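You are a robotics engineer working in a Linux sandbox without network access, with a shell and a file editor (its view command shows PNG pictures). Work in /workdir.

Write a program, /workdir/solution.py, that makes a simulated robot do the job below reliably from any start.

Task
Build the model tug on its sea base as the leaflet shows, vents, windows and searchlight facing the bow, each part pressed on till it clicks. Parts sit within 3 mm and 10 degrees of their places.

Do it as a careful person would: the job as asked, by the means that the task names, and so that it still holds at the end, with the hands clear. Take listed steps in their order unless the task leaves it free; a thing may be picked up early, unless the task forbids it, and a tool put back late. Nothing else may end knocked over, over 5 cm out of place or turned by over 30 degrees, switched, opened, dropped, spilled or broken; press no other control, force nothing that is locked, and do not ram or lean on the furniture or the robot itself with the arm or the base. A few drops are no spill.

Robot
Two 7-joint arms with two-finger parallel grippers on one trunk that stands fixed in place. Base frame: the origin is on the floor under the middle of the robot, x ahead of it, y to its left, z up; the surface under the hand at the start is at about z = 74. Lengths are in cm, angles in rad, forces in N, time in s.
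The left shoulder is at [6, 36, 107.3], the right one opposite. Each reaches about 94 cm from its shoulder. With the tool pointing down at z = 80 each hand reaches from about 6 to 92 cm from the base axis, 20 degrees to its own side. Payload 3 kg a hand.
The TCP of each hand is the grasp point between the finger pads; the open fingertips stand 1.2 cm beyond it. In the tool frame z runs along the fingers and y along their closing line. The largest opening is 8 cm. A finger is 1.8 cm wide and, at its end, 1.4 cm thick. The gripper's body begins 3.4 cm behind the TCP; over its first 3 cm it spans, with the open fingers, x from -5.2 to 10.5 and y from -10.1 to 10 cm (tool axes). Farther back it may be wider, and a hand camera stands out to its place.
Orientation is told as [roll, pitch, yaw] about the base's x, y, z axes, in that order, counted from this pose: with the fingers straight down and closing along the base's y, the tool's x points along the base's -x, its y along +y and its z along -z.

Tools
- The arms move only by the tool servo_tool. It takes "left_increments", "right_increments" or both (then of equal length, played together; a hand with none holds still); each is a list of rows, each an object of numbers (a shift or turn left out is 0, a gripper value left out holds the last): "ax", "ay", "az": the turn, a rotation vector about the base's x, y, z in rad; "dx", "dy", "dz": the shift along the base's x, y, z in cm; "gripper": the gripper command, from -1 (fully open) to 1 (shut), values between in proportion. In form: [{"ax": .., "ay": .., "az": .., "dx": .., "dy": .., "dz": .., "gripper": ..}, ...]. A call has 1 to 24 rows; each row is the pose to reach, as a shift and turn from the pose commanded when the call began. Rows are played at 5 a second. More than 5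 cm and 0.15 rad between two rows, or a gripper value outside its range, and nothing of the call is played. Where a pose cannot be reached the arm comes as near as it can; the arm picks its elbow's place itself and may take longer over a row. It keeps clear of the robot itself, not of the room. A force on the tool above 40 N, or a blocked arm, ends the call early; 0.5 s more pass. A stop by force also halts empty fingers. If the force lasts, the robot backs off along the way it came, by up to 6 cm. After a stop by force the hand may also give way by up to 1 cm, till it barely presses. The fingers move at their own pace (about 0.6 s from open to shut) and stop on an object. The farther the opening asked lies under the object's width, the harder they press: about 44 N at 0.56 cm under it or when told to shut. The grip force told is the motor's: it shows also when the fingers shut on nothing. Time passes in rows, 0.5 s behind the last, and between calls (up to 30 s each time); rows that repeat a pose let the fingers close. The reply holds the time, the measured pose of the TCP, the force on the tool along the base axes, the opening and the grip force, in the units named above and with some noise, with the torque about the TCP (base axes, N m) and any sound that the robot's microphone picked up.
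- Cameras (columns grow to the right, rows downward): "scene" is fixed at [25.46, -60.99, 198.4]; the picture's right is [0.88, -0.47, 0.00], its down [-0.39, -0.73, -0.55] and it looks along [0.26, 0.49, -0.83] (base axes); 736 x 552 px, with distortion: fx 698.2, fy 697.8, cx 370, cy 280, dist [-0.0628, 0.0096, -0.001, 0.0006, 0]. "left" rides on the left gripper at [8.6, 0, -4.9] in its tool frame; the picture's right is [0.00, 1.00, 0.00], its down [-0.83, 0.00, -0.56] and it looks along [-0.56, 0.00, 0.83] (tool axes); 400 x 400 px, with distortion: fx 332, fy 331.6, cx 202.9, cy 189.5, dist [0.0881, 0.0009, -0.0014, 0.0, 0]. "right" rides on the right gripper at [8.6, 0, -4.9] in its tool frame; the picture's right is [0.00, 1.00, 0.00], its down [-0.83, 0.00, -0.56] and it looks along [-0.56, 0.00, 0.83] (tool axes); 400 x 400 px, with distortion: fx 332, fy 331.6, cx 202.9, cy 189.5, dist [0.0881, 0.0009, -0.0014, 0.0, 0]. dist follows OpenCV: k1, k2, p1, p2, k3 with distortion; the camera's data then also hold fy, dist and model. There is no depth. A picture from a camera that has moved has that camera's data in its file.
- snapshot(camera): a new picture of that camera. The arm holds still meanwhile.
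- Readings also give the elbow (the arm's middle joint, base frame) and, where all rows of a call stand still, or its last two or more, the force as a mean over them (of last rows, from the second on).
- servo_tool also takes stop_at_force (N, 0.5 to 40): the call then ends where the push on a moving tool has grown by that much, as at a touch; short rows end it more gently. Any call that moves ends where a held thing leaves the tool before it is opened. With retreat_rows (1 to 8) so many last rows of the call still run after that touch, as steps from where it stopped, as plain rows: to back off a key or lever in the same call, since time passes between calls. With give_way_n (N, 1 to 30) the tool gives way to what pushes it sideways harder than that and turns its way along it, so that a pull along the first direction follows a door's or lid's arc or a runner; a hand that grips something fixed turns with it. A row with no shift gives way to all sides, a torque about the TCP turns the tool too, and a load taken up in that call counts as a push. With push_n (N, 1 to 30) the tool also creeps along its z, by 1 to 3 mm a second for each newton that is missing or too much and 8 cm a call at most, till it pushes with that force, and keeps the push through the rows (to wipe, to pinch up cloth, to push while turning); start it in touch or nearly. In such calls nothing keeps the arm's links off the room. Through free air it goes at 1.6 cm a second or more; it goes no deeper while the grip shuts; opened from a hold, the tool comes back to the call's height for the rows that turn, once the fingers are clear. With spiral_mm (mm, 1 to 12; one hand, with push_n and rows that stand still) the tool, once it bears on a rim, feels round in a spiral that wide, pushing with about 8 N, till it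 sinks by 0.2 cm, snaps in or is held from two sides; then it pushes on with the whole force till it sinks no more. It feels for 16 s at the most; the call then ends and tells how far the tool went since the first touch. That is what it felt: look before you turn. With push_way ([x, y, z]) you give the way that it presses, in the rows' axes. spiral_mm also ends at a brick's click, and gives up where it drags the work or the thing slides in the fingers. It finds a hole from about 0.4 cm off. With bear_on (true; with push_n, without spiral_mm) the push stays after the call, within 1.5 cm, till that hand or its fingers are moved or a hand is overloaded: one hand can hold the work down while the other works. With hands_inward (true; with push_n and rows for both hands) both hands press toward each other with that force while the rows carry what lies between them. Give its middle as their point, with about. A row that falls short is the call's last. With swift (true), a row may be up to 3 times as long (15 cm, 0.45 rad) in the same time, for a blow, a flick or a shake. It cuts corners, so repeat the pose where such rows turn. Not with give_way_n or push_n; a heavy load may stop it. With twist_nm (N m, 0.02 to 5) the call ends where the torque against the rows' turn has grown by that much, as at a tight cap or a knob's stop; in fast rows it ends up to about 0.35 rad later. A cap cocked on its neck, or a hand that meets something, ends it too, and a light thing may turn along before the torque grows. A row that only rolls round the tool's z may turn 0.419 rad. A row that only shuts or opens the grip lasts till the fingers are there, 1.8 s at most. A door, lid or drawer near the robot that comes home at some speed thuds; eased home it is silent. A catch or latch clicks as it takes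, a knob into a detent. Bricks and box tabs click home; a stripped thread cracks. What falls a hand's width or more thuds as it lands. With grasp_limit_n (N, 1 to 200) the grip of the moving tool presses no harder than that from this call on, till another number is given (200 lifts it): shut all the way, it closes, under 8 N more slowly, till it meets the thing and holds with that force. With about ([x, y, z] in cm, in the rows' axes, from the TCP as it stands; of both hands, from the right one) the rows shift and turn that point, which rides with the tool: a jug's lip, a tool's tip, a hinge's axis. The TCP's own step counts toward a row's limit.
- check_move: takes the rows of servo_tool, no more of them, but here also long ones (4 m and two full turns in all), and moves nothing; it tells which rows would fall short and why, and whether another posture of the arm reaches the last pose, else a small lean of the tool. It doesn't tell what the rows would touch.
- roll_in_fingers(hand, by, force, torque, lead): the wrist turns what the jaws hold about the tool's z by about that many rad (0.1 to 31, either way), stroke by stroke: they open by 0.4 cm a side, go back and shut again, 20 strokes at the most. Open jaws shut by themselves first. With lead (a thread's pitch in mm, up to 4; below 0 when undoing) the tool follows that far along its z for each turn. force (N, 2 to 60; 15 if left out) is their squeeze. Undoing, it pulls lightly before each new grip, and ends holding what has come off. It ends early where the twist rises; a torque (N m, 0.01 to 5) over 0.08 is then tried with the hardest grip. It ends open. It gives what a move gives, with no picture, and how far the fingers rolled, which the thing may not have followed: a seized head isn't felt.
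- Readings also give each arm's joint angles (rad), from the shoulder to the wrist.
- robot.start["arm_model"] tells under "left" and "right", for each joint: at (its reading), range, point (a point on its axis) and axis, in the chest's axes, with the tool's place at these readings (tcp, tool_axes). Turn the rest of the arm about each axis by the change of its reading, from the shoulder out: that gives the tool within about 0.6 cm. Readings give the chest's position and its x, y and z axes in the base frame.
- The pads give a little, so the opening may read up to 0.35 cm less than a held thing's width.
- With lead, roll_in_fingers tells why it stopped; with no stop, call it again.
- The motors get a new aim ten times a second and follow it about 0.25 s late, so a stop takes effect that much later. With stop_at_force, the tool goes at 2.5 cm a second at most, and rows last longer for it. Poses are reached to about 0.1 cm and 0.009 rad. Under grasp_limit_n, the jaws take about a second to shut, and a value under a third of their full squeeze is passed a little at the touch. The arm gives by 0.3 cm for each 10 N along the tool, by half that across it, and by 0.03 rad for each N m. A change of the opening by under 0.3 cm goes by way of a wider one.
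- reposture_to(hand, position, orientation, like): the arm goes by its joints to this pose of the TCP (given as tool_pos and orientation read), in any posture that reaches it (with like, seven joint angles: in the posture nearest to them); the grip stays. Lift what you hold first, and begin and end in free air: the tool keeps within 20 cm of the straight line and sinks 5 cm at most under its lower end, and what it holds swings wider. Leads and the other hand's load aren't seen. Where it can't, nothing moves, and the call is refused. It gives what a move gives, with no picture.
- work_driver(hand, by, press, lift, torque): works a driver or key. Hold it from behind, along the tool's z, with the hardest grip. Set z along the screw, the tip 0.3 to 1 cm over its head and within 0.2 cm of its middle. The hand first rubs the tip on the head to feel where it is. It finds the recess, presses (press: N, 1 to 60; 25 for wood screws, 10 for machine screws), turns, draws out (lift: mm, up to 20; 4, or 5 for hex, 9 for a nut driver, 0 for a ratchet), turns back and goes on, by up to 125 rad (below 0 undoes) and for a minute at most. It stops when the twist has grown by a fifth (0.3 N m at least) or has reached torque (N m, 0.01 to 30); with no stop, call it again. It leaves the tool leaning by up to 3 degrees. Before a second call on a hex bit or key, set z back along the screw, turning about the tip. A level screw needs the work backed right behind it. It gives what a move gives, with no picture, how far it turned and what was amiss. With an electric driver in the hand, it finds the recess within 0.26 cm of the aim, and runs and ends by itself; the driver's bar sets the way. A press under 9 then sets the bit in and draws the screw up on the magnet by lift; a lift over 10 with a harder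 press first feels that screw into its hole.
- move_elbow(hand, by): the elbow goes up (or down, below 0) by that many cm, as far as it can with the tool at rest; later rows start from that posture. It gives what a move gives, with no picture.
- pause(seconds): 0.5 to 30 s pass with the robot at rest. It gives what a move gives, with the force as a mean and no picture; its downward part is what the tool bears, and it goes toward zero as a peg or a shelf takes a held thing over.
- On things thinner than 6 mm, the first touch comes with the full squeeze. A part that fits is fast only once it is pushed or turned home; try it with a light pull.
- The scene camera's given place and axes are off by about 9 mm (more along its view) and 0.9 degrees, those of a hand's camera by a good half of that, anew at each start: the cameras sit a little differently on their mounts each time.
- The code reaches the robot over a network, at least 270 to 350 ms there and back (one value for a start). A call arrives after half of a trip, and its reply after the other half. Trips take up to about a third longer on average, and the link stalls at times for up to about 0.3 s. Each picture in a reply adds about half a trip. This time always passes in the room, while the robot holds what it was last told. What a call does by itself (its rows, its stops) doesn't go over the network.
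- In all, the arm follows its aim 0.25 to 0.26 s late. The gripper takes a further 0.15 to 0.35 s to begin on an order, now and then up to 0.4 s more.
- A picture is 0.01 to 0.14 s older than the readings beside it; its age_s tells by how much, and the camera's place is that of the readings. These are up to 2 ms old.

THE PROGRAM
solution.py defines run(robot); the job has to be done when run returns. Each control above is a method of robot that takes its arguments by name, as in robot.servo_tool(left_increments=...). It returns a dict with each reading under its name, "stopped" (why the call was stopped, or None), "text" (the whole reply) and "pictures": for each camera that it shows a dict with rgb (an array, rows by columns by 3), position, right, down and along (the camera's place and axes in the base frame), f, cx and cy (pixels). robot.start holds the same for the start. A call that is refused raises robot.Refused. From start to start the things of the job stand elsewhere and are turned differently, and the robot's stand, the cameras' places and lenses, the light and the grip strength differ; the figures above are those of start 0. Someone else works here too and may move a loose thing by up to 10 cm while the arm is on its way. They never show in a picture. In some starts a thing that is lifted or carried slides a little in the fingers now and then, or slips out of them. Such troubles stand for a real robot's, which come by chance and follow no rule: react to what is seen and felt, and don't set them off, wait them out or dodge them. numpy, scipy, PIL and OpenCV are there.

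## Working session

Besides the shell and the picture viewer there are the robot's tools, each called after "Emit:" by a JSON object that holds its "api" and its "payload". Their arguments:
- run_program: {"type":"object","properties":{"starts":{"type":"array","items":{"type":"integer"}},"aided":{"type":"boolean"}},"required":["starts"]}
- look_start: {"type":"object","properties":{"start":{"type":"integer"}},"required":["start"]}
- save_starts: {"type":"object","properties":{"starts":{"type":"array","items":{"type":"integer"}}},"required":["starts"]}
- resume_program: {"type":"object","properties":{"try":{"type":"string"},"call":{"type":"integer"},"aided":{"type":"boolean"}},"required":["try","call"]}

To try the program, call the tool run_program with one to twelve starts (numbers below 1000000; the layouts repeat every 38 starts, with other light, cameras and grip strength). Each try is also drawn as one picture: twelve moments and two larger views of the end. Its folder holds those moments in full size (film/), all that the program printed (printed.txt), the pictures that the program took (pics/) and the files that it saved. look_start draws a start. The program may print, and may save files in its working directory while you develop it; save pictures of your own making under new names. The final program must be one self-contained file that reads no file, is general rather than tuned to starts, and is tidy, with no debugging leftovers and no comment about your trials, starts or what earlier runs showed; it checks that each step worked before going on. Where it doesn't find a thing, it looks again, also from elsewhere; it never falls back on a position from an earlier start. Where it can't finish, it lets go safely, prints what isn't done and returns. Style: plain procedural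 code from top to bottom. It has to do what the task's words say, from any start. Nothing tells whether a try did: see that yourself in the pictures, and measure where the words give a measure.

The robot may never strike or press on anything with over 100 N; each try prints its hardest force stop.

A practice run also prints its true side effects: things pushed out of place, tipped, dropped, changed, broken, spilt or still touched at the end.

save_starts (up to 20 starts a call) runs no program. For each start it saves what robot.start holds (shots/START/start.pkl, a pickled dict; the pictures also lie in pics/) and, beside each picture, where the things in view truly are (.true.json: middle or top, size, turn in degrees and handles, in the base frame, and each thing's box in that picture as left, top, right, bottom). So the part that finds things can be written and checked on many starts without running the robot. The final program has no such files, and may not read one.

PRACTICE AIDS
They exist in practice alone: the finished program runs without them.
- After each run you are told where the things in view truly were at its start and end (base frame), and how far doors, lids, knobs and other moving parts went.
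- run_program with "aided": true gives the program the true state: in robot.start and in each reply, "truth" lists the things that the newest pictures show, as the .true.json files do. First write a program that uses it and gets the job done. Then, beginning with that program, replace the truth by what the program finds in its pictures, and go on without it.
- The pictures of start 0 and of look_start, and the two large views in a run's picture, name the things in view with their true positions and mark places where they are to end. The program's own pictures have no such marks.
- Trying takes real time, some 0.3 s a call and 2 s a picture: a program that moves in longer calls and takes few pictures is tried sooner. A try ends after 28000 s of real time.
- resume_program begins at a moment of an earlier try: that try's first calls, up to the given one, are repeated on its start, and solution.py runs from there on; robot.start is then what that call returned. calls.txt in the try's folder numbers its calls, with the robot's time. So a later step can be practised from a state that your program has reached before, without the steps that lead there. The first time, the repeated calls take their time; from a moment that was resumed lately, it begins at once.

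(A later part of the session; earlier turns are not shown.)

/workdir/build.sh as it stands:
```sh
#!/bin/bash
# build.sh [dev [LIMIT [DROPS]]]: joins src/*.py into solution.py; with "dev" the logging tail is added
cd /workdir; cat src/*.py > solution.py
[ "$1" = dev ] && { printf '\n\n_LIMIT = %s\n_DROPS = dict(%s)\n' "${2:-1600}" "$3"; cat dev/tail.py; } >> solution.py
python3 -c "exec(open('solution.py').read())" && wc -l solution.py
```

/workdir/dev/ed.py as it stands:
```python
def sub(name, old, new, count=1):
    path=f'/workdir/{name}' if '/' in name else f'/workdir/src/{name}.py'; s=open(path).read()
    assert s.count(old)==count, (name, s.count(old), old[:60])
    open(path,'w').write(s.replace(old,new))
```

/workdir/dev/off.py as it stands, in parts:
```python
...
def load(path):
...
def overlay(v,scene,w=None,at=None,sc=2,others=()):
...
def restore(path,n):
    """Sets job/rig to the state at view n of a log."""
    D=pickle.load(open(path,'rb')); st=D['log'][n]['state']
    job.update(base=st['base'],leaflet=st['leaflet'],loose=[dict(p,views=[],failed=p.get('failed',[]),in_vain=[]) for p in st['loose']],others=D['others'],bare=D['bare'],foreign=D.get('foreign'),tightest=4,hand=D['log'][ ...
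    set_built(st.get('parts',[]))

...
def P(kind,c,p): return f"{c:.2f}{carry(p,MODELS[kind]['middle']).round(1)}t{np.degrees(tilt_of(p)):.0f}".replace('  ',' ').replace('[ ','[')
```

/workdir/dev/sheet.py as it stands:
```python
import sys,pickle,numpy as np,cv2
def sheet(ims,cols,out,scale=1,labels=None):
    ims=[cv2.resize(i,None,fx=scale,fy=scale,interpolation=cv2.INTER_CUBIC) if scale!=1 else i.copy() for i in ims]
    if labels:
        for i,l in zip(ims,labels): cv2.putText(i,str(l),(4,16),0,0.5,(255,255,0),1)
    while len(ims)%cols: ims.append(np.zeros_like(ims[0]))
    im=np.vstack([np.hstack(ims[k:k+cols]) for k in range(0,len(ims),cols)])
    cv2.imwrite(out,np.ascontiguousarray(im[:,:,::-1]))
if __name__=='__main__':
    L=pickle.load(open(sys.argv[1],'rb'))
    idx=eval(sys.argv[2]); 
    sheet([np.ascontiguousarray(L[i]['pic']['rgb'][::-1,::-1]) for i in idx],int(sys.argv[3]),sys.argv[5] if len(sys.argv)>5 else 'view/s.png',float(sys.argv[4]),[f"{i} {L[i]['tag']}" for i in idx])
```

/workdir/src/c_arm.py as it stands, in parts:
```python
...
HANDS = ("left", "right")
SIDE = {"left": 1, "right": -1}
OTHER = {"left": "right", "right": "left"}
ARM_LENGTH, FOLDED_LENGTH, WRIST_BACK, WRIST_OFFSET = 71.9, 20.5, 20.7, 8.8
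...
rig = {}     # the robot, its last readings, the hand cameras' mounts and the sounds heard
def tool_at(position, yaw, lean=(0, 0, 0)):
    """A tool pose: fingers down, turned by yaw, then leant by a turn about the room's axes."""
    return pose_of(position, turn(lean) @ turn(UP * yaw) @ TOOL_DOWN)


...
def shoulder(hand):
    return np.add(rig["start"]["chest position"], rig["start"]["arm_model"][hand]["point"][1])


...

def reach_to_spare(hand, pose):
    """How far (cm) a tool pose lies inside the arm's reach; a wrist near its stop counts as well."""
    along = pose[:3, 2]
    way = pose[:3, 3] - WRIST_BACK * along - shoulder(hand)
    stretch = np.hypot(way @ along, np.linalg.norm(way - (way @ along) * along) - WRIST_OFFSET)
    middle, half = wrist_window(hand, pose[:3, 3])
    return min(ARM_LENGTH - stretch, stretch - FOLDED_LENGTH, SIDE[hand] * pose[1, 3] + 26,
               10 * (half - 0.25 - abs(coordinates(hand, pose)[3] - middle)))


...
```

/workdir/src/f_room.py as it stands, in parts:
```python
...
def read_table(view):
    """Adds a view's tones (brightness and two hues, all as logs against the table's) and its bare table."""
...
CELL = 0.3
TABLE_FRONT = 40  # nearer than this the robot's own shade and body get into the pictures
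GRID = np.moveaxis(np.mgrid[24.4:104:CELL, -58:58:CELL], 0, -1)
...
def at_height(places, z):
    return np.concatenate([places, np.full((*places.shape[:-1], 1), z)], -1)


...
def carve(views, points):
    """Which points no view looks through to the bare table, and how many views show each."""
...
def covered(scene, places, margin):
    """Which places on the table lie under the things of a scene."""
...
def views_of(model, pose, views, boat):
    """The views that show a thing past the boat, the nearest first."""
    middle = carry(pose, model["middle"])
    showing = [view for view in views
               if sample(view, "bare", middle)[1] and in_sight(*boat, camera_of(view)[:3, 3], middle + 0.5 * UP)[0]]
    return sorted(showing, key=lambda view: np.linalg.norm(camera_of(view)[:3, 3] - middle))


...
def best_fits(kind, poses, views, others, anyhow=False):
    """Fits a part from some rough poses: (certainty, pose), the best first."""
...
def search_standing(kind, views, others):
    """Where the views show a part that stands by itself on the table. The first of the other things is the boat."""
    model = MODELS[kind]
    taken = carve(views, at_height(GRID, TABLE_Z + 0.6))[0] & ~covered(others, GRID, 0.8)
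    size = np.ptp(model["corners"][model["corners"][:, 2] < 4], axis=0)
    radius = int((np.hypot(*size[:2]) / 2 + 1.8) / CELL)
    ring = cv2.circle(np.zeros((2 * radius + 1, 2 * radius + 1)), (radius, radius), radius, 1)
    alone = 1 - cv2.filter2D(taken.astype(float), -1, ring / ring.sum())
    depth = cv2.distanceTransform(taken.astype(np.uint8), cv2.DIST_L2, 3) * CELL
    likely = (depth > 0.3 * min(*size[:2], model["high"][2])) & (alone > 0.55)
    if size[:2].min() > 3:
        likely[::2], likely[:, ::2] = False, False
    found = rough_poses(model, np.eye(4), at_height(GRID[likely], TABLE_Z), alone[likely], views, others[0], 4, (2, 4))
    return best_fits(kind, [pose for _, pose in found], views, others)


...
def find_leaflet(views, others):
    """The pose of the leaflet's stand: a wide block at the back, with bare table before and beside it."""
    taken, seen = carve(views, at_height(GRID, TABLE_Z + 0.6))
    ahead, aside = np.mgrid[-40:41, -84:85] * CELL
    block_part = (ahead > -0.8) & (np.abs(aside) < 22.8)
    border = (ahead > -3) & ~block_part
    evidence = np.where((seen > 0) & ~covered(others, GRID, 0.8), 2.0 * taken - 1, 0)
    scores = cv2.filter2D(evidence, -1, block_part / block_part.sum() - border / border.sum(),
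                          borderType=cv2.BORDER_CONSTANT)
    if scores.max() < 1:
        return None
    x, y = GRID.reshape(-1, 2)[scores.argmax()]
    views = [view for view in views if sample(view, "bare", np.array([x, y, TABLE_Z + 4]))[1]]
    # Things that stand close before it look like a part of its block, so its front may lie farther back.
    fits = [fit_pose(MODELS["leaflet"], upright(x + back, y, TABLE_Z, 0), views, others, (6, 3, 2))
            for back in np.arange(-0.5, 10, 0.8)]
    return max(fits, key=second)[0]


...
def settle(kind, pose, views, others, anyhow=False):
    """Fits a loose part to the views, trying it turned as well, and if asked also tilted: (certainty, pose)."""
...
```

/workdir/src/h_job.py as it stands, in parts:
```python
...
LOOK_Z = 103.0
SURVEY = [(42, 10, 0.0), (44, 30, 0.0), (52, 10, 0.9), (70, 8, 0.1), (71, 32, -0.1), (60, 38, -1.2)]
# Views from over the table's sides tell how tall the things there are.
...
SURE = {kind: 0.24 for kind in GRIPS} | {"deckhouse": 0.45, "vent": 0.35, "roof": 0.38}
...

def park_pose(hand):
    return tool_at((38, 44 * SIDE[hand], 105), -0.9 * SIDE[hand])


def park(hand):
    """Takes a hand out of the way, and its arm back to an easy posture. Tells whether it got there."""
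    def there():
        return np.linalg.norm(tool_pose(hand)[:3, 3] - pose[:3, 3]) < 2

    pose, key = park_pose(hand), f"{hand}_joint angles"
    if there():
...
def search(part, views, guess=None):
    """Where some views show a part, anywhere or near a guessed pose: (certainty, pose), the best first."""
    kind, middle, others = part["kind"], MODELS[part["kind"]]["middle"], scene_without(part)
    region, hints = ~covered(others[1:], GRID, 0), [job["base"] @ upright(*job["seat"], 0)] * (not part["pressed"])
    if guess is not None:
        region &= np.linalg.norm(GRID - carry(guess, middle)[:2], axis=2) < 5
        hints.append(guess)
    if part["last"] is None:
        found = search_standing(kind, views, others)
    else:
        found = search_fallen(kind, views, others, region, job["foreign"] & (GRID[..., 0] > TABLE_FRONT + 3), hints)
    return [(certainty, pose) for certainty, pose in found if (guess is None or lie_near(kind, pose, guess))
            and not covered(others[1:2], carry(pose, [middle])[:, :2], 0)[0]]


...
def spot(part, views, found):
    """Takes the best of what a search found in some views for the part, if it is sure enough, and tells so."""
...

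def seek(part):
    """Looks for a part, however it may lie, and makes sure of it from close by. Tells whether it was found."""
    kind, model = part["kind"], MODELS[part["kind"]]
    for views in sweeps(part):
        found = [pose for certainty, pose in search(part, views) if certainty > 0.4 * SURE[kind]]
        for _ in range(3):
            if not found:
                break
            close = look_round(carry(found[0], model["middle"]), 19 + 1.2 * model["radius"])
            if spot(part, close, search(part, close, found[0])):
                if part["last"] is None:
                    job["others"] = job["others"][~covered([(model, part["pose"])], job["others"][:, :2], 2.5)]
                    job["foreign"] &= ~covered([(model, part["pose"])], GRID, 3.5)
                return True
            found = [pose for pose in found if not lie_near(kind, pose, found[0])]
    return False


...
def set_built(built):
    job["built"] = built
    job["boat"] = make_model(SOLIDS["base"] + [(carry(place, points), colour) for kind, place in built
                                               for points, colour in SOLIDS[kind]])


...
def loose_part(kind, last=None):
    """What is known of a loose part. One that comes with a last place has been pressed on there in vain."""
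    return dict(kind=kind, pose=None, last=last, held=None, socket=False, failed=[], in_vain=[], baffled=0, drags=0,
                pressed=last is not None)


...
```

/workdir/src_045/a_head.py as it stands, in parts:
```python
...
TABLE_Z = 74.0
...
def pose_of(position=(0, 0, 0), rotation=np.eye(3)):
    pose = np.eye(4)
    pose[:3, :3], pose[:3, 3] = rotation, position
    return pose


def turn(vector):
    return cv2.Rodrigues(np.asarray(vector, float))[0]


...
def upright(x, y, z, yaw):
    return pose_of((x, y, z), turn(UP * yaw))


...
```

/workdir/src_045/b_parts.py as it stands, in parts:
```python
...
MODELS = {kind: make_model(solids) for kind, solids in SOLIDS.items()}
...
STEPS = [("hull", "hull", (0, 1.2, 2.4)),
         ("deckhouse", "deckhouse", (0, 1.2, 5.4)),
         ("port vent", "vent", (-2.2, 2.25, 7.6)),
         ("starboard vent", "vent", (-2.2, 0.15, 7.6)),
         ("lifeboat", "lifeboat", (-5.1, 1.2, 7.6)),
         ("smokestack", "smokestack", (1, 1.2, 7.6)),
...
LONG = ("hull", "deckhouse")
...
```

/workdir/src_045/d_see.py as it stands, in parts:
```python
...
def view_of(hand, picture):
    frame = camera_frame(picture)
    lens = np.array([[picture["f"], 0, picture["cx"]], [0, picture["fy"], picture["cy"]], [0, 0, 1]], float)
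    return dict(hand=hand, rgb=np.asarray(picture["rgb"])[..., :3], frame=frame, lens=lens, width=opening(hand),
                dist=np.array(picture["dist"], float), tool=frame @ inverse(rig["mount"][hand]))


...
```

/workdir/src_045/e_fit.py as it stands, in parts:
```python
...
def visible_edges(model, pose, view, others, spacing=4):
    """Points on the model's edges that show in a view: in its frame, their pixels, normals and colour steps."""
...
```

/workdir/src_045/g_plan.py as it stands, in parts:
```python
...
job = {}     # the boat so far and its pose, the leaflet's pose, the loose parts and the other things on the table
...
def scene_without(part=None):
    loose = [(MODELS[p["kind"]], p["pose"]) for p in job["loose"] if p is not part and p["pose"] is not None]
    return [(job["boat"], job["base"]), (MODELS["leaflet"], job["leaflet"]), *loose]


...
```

```bash
cd /workdir && head -16 runs/046_start97/trace.txt | cut -c1-140; head -16 runs/043_start59/trace.txt | cut -c1-140; grep "search -> winch" runs/046_start97/trace.txt | cut -c1-150
```

```text
 39    86 calibrate -> [64.93  8.56 74.  ] y-90.4 t0.0 [(array([ 0.12, -0.16,  0.11]), array([-0.22,  0.17, -0.63])), (array([ 0.78, -0.17, 
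 39    86 find_leaflet -> [83.39  7.81 74.  ] y-0.0 t0.0
 39    86 search -> hull 0.42[78.  8. 74.]t0 0.34[78. 10. 74.]t0 0.27[78.  6. 74.]t0
 39    86 search -> deckhouse 0.82[64. 43. 74.]t0 0.33[67. 40. 74.]t0 0.33[67. 40. 74.]t0
 39    86 search -> mast 0.42[46. -8. 74.]t0 0.06[82. 23. 74.]t0 0.05[80. -1. 74.]t0
 39    86 search -> smokestack 0.50[ 75. -16.  74.]t0 0.06[ 56. -36.  74.]t0
 39    86 search -> roof 0.67[39. 16. 74.]t0 0.21[56. 47. 74.]t0 0.18[55. 47. 74.]t0
 39    86 search -> wheelhouse 0.62[40. 30. 74.]t0 0.14[ 63. -33.  74.]t0 0.12[ 63. -32.  74.]t0
 39    86 search -> buoy 0.62[81. 37. 74.]t0 0.18[ 56. -48.  74.]t0 0.17[ 56. -48.  74.]t0
 39    86 search -> vent 0.78[ 59. -23.  74.]t0 0.72[ 52. -24.  74.]t0 0.25[58. 48. 74.]t0
 39    86 search -> vent 0.72[ 52. -24.  74.]t0 0.25[60. 49. 74.]t0 0.25[58. 48. 74.]t0
 39    86 search -> lifeboat 0.48[ 67. -22.  74.]t0 0.04[46.  9. 74.]t0
 39    86 search -> winch 0.53[46.  9. 74.]t0 0.13[ 56. -42.  74.]t0 0.13[ 56. -42.  74.]t0
 67   175 calibrate_closely -> 0.77 [64.92  8.56 74.  ] y-90.4 t0.0 | err [-0.02 -0.03  0.05] y-0.4 tilt 0 [(array([ 0.08, -0.22,  0.12]), a
 67   175 grasp [80.83 36.67 74.  ] y-161.9 t0.0 left cost 0.3 w2.30 [80.83 36.67 75.4 ] y-72 l[ 0. -0.]
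 73   193  recheck -> True #28 share 0.98 cert 0.66 [80.82 36.64 74.  ] y-161.9 t0.0 | err [ 0.02 -0.06 -0.01] y26.1 tilt 0
 39    85 calibrate -> [64.96  8.59 74.  ] y-90.4 t0.0 [(array([-0.17,  0.42,  0.15]), array([-0.49,  0.93, -0.85])), (array([-0.51,  0.03, 
 39    85 find_leaflet -> [83.44  7.88 74.  ] y0.0 t0.0
 39    85 search -> hull 0.50[78.  8. 74.]t0 0.44[78. 10. 74.]t0 0.33[78.  6. 74.]t0
 39    85 search -> deckhouse 0.85[64. 43. 74.]t0 0.49[63. 44. 74.]t0 0.42[65. 42. 74.]t0
 39    85 search -> mast 0.55[46. -8. 74.]t0 0.07[82. 25. 74.]t0 0.07[82. 23. 74.]t0
 39    85 search -> smokestack 0.57[ 75. -16.  74.]t0 0.08[ 56. -36.  74.]t0 0.08[ 56. -36.  74.]t0
 39    85 search -> roof 0.67[39. 17. 74.]t0 0.17[ 60. -24.  74.]t0 0.15[ 60. -23.  74.]t0
 39    85 search -> wheelhouse 0.70[40. 30. 74.]t0 0.70[40. 30. 74.]t0 0.42[40. 30. 74.]t0
 39    85 search -> buoy 0.67[81. 37. 74.]t0 0.16[ 56. -48.  74.]t0 0.16[ 56. -48.  74.]t0
 39    85 search -> vent 0.82[ 59. -23.  74.]t0 0.78[ 52. -24.  74.]t0 0.28[97. 46. 74.]t0
 39    85 search -> vent 0.78[ 52. -24.  74.]t0 0.73[36. 16. 74.]t0 0.28[97. 46. 74.]t0
 39    85 search -> lifeboat 0.57[ 67. -23.  74.]t0 0.05[46.  9. 74.]t0
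 39    85 search -> winch 0.54[46.  9. 74.]t0 0.17[ 56. -35.  74.]t0 0.15[ 56. -35.  74.]t0
 67   172 calibrate_closely -> 0.83 [64.96  8.57 74.  ] y-90.4 t0.0 | err [ 0.02 -0.02  0.05] y-0.4 tilt 0 [(array([-0.18,  0.36,  0.15]), a
 67   172 fit_part =========== hull
 73   190  refit_boat -> True #[28] share 0.82 [64.97  8.59 74.  ] y-90.4 t0.0 | err [0.03 0.   0.05] y-0.4 tilt 0
 39    86 search -> winch 0.53[46.  9. 74.]t0 0.13[ 56. -42.  74.]t0 0.13[ 56. -42.  74.]t0
114   296  search -> winch 0.02[66. 18. 79.]t0 0.00[57. -0. 75.]t99 0.00[57. 17. 75.]t99
151   368  search -> winch 0.20[57. 15. 76.]t163 0.19[57. 15. 76.]t163 0.19[58. 15. 76.]t158
161   394  search -> winch 0.18[58. 14. 76.]t163 0.17[58. 15. 76.]t163 0.15[57. 15. 76.]t163
190   450  search -> winch 0.36[38. 31. 76.]t180 0.28[38. 31. 76.]t180 0.28[38. 31. 76.]t180
199   471  search -> winch 0.24[38. 31. 75.]t99 0.22[38. 31. 75.]t99 0.21[38. 31. 75.]t99
215   506  search -> winch 0.44[29. 12. 74.]t0 0.44[29. 12. 74.]t0 0.21[30. 12. 75.]t99
224   528  search -> winch 0.58[30. 12. 74.]t0 0.58[30. 12. 74.]t0 0.58[30. 12. 74.]t0
```

```bash
cd /workdir && cat > dev/t62.py <<'E'
exec(open('/workdir/dev/off.py').read())
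p='runs/043_start59/log.pkl'
log,T=load(p); restore(p,28)
views=[read_table(v) for v in log[:18]]
vents=[q for q in job['loose'] if q['kind']=='vent']; part=vents[1]; part['pose']=None; part['pressed']=False
for q in job['loose']:
    if q['kind'] in('lifeboat','winch'): q['pose']=None
GRID=np.moveaxis(np.mgrid[34:104:CELL, -58:58:CELL], 0, -1)
f=search(part,views); print([P('vent',*x) for x in f])
others=scene_without(part); ims=[]
for pose in [q for c,q in f if q[0,3]<40]+[upright(36,16,74,0)]:
    print(P('vent',*settle('vent',pose,views,others)))
    for v in views_of(MODELS['vent'],pose,views,others[0])[:5]:
        print(len(visible_edges(MODELS['vent'],pose,v,others)[0])); ims.append(overlay(v,[(MODELS['vent'],pose)],60,pose[:3,3],3,others))
cv2.imwrite('dev/o.png',np.hstack(ims[:4])[...,::-1])
E
OPENBLAS_NUM_THREADS=1 python3 dev/t62.py
python3 - <<'E'
import glob,re
# initial searches: best vs best candidate elsewhere
for f in sorted(glob.glob('/workdir/runs/0[34]*/trace.txt')):
    L=[l for l in open(f) if l.startswith(' 39') and 'search ->' in l]
    vn=0
    for l in L:
        k=l.split()[4]; c=[(float(a),[float(x) for x in b.split()]) for a,b in re.findall(r'(\d\.\d\d)\[([^\]]*)\]',l)]
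        if k=='vent':
            vn+=1
            if vn==1: continue
        if not c: print(f[14:26],k,'none'); continue
        o=[x for x in c if abs(x[1][0]-c[0][1][0])+abs(x[1][1]-c[0][1][1])>8]
        if (o and o[0][0]>0.65*c[0][0]) or c[0][0]<0.3: print(f[14:26],k,c[0],o[:1])
E
```

```text
['0.80[52.2 -24.2 75.9]t0', '0.32[58.6 49.3 75.9]t0', '0.26[58.5 48.1 75.9]t0', '0.24[59. 48.6 75.9]t0', '0.23[96.8 46.2 75.9]t0', '0.22[58.3 47.6 75.9]t0', '0.21[57.4 44.5 75.9]t0', '0.19[59. 48.2 75.9]t0']
0.00[36. 16. 75.9]t0
038_start7/t vent (0.14, [88.0, 41.0, 74.0]) [(0.13, [64.0, 28.0, 74.0])]
042_start41/ winch (0.53, [69.0, -41.0, 74.0]) [(0.5, [61.0, -55.0, 74.0])]
042_start45/ vent (0.25, [98.0, 41.0, 74.0]) []
043_start59/ vent (0.78, [52.0, -24.0, 74.0]) [(0.73, [36.0, 16.0, 74.0])]
044_start79/ winch (0.57, [69.0, -41.0, 74.0]) [(0.39, [61.0, -55.0, 74.0])]
046_start99/ lifeboat (0.5, [68.0, -11.0, 74.0]) [(0.35, [30.0, 13.0, 74.0])]Traceback (most recent call last):
  File "/workdir/dev/t62.py", line 15, in <module>
    cv2.imwrite('dev/o.png',np.hstack(ims[:4])[...,::-1])
                            ~~~~~~~~~^^^^^^^^^
    return _nx.concatenate(arrs, 1, dtype=dtype, casting=casting)
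           ~~~~~~~~~~~~~~~^^^^^^^^^^^^^^^^^^^^^^^^^^^^^^^^^^^^^^^
ValueError: need at least one array to concatenate
```

```bash
cd /workdir && cat > dev/t62.py <<'E'
exec(open('/workdir/dev/off.py').read())
import re
def initial(p):
    log,T=load(p); restore(p,28)
    line=open(p.replace('log.pkl','trace.txt')).readline()
    nums=[[float(x) for x in m.split(',')] for m in re.findall(r'array\(\[([^\]]*)\]\)',line)]
    rig['trim']={h:pose_of(nums[2*k],turn(np.array(nums[2*k+1])/100)) for k,h in enumerate(HANDS)}
    views=[read_table(view_of(h,rig['start']['pictures'][h])) for h in HANDS]+[read_table(v) for v in log[:18]]
    job['loose']=[loose_part(k) for _,k,_ in STEPS]; set_built([])
    return views,T
if __name__=='__main__':
  ims=[]
  for p,kind,at in [('runs/043_start59/log.pkl','vent',(36,16)),('runs/042_start41/log.pkl','winch',(61,-55)),('runs/044_start79/log.pkl','winch',(61,-55)),('runs/046_start99/log.pkl','lifeboat',(30,13))]:
    views,T=initial(p)
    GRID=np.moveaxis(np.mgrid[(24.4 if '046' in p else 34):104:CELL, -58:58:CELL], 0, -1)
    for part in sorted(job["loose"], key=lambda part: -MODELS[part["kind"]]["radius"]):
        f=search(part,views); others=scene_without(part)
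        if part['kind']==kind:
            print(p,[P(kind,*x) for x in f[:3]])
            for c,pose in [x for x in f if np.hypot(*(x[1][:2,3]-at))<2][:1]+f[:1]:
                vs=views_of(MODELS[kind],pose,views,others[0])[:5]
                print(P(kind,c,pose),[len(visible_edges(MODELS[kind],pose,v,others)[0]) for v in vs])
                ims+=[overlay(v,[(MODELS[kind],pose)],50,pose[:3,3],3,others) for v in vs[:1]]
        spot(part,views,f)
  ims+=[ims[0]*0]*(-len(ims)%4)
  cv2.imwrite('dev/o.png',np.vstack([np.hstack(ims[k:k+4]) for k in range(0,len(ims),4)])[...,::-1])
E
OPENBLAS_NUM_THREADS=1 python3 dev/t62.py
```

```text
runs/043_start59/log.pkl ['0.82[58.9 -23.5 75.9]t0', '0.78[52.2 -24.2 75.9]t0', '0.26[97.2 46.1 75.9]t0']
0.82[58.9 -23.5 75.9]t0 [69, 72, 36, 62, 46]
runs/043_start59/log.pkl ['0.78[52.2 -24.2 75.9]t0', '0.26[97.9 46.2 75.9]t0', '0.26[97.2 46.1 75.9]t0']
0.78[52.2 -24.2 75.9]t0 [89, 56, 63, 52, 76]
runs/042_start41/log.pkl ['0.54[69.1 -41.  75. ]t0', '0.50[61.4 -54.7 75. ]t0', '0.06[53.4 35.3 75. ]t0']
0.50[61.4 -54.7 75. ]t0 []
0.54[69.1 -41.  75. ]t0 [118, 111, 104, 102, 96]
runs/044_start79/log.pkl ['0.57[69. -40.9 75. ]t0', '0.42[61.3 -54.8 75. ]t0', '0.05[82.1 35.8 75. ]t0']
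0.42[61.3 -54.8 75. ]t0 [31]
0.57[69. -40.9 75. ]t0 [116, 108, 100, 100, 93]
runs/046_start99/log.pkl ['0.50[68. -11.  74.7]t0', '0.30[29.6 12.6 74.7]t0', '0.29[29.4 13. 74.7]t0']
0.30[29.6 12.6 74.7]t0 [17]
0.50[68. -11.  74.7]t0 [121, 107, 120, 65, 64]
```

```bash
cd /workdir && python3 - <<'E'
exec(open('/workdir/dev/ed.py').read())
sub('f_room', """    taken = carve(views, at_height(GRID, TABLE_Z + 0.6))[0] & ~covered(others, GRID, 0.8)
""", """    taken, seen = carve(views, at_height(GRID, TABLE_Z + 0.6))
    taken &= ~covered(others, GRID, 0.8)
""")
sub('f_room', """model["high"][2])) & (alone > 0.55)
""", """model["high"][2])) & (alone > 0.55) & (seen > 1)
""")
sub('f_room', """    return best_fits(kind, [pose for _, pose in found], views, others)
""", """    found = best_fits(kind, [pose for _, pose in found], views, others)
    return [(certainty, pose) for certainty, pose in found if len(views_of(model, pose, views, others[0])) > 1]
""")
sub('h_job', """                if part["last"] is None:
                    job["others"] = job["others"][~covered([(model, part["pose"])], job["others"][:, :2], 2.5)]
                    job["foreign"] &= ~covered([(model, part["pose"])], GRID, 3.5)
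                return True""", """                claim(part)
                return True""")
sub('h_job', """def seek(part):""", """def claim(part):
    \"\"\"Strikes a part from the other things on the table, if it had been overlooked and counted among them.\"\"\"
    scene = [(MODELS[part["kind"]], part["pose"])]
    if part["last"] is None or (part["origin"] is None and job["foreign"][covered(scene, GRID, 0.3)].mean() > 0.6):
        job["others"] = job["others"][~covered(scene, job["others"][:, :2], 2.5)]
        job["foreign"] &= ~covered(scene, GRID, 3.5)


def seek(part):""")
sub('h_job', """    return dict(kind=kind, pose=None, last=last, held=None, socket=False, failed=[], in_vain=[], baffled=0, drags=0,
                pressed=last is not None)""", """    return dict(kind=kind, pose=None, last=last, origin=None, held=None, socket=False, failed=[], in_vain=[],
                baffled=0, drags=0, pressed=last is not None)""")
sub('h_job', """def park_pose(hand):
    return tool_at((38, 44 * SIDE[hand], 105), -0.9 * SIDE[hand])


""", "")
sub('c_arm', """def reach_to_spare(hand, pose):
    \"\"\"How far (cm) a tool pose lies inside the arm's reach; a wrist near its stop counts as well.\"\"\"
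    along = pose[:3, 2]
    way = pose[:3, 3] - WRIST_BACK * along - shoulder(hand)
""", """def park_pose(hand):
    return tool_at((38, 44 * SIDE[hand], 105), -0.9 * SIDE[hand])


def reach_to_spare(hand, pose):
    \"\"\"How far (cm) a tool pose lies inside the arm's reach; a wrist near its stop or the parked arm counts as well.\"\"\"
    along = pose[:3, 2]
    wrist = pose[:3, 3] - WRIST_BACK * along
    way = wrist - shoulder(hand)
""")
sub('c_arm', """               10 * (half - 0.25""", """               np.linalg.norm(wrist[:2] - park_pose(OTHER[hand])[:2, 3]) - 19.5,
               10 * (half - 0.25""")
E
awk 'length>120' src/*.py
cat > dev/t63.py <<'E'
exec(open('/workdir/dev/t62.py').read().split("if __name__")[0])
P_=sorted(glob.glob('runs/04[2-6]_*/log.pkl'))[int(sys.argv[1])::2]
for p in P_:
    views,T=initial(p); out=[]
    T0=[(KIND[t['name']],np.array(t['centre'][:2])) for v in views[2:] for t in v['truth'] if t['name'] in KIND]
    for part in sorted(job["loose"], key=lambda part: -MODELS[part["kind"]]["radius"]):
        f=search(part,views); k=part['kind']
        ok=lambda pose: any(kk==k and np.hypot(*(pose[:2,3]-c))<(7 if k in LONG else 2) for kk,c in T0)
        true=max([c for c,q in f if ok(q)],default=0); false=max([(c,q) for c,q in f if not ok(q)],key=first,default=(0,None))
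        spot(part,views,f)
        if true<SURE[k]+0.1 or false[0]>0.5*true: out.append(f"{k} true {true:.2f} false {P(k,*false) if false[0] else 0}")
    print(p[5:17],out,flush=True)
E
(OPENBLAS_NUM_THREADS=1 python3 dev/t63.py 0 > /tmp/a0 2>&1 &) ; OPENBLAS_NUM_THREADS=1 timeout 560 python3 dev/t63.py 1 > /tmp/a1 2>&1; sleep 5; cat /tmp/a0 /tmp/a1 | grep -v "\[\]"; cat /tmp/a0 /tmp/a1 | wc -l
```

```text
043_start59/ ['wheelhouse true 0.00 false 0.18[63.3 -32.7 75.6]t0']
042_start41/ ['lifeboat true 0.31 false 0.06[53.1 35.9 74.7]t0']
042_start45/ ['vent true 0.00 false 0.33[98.8 41.1 75.9]t0']
045_start83/ ['vent true 0.00 false 0.17[64.3 27.7 75.9]t0']
045_start85/ ['vent true 0.60 false 0.32[98.7 46. 75.9]t0']
046_start97/ ['wheelhouse true 0.08 false 0.13[62.5 -32.6 75.6]t0']
50
```

```bash
cd /workdir && cat > dev/t64.py <<'E'
exec(open('/workdir/dev/t62.py').read().split("if __name__")[0])
views,T=initial('runs/046_start97/log.pkl')
def fake(h,x,y,yaw):
    v=dict(next(v for v in views[2:] if v['hand']==h)); v['frame']=tool_at((x,SIDE[h]*y,LOOK_Z),SIDE[h]*yaw)@rig['mount'][h]; return v
def show(vs):
    G=np.moveaxis(np.mgrid[30:96:3,-56:57:4],0,-1).astype(float); seen=carve(vs,at_height(G,75))[1]
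    for r,x in zip(seen,G[:,0,0]): print(int(x),''.join(str(min(9,s)) for s in r))
base=[fake(h,*s) for h in HANDS for s in SURVEY]
show(base); print(); show(base+[fake(h,*s) for h in HANDS for s in [(36,36,0.0),(38,42,-1.1)]])
E
OPENBLAS_NUM_THREADS=1 python3 dev/t64.py > /tmp/o; pr -2 -t /tmp/o
```

```text
30 00000000000000000000000000000    30 00011111111111011111111111000
33 00000000000000000000000000000    33 01122222221111011112222222110
36 00000000000000000000000000000    36 01122222221110011112222222110
39 00011111233112222133311111000    39 01233333455223333245533333210
42 00011122333322222233332111000    42 01233344566544433355554333211
45 00112334444433443444443321100    45 11334556777655665666665543311
48 00222334444443434444443322200    48 12444556777665656677665544421
51 00223334444444244544443332200    51 12445556677766466777665554421
54 00223334444554344544444332200    54 11445556677876566877666554411
57 02223344444565545544444332110    57 13345566677887767876666554221
60 02233345555665655544444332210    60 13355567778987877876666554321
63 12233345555665666665554333220    63 23345567778997888997776554331
66 12233455778778877787755533221    66 23344677999999999999977744332
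69 22344555778788788787755544322    69 33455677999999999999977655432
72 22444555778888688787755544422    72 33555677999999899898977655532
75 22344456777788687777764444322    75 33455568888899899888885555432
78 12334456677676766878664443311    78 23445567787798988879775554421
81 12333456677786666877664433311    81 23444567787798886888775544422
84 13333366677776666877665433321    84 24444477787778876888776544432
87 13333356577776666876665333321    87 24444467687777866887776444432
90 13333355567677666776564333321    90 24444466677677766787675444432
93 13333444556877676665545433321    93 24444555666877676776656544432
```

```bash
cd /workdir && sed -i '$d' dev/t64.py && cat >> dev/t64.py <<'E'
show(base+[fake(h,*s) for h in HANDS for s in [(38,44,-1.2)]]); print(); show(base+[fake(h,*s) for h in HANDS for s in [(38,44,-1.2),(37,24,0)]])
E
OPENBLAS_NUM_THREADS=1 python3 dev/t64.py > /tmp/o; pr -2 -t /tmp/o | head -9
```

```text
30 00011111111110001111111111000    30 00011111111110001111111111000
33 00111111111110011111111111000    33 00112222222220012222222221000
36 00111111222222111111111111100    36 00112222333332112222222221100
39 00122222355334444244422222100    39 00123333466444445355533332100
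42 00122233455544444455443222100    42 00123344566655455566554332100
45 01223445566655665666554432210    45 01234556677766676777665543210
48 01333445566665656666554433310    48 01344556677776667777665544310
51 01334445556666466765554443310    51 01345556667777477876665554310
54 00334445556776566765555443300    54 00345556667887777876666554300
```

```bash
cd /workdir && python3 - <<'E'
exec(open('/workdir/dev/ed.py').read())
sub('h_job', """SURVEY = [(42, 10, 0.0), (44, 30, 0.0), (52, 10, 0.9), (70, 8, 0.1), (71, 32, -0.1), (60, 38, -1.2)]""",
"""SURVEY = [(38, 44, -1.2), (44, 30, 0.0), (37, 24, 0.0), (42, 10, 0.0), (52, 10, 0.9), (70, 8, 0.1), (71, 32, -0.1),
          (60, 38, -1.2)]""")
E
awk 'length>120' src/*.py; ./build.sh dev 2800 'p=0.06, skip=1, seed=9, smokestack=0.2, buoy=0.2'
```

```text
2028 solution.py
```

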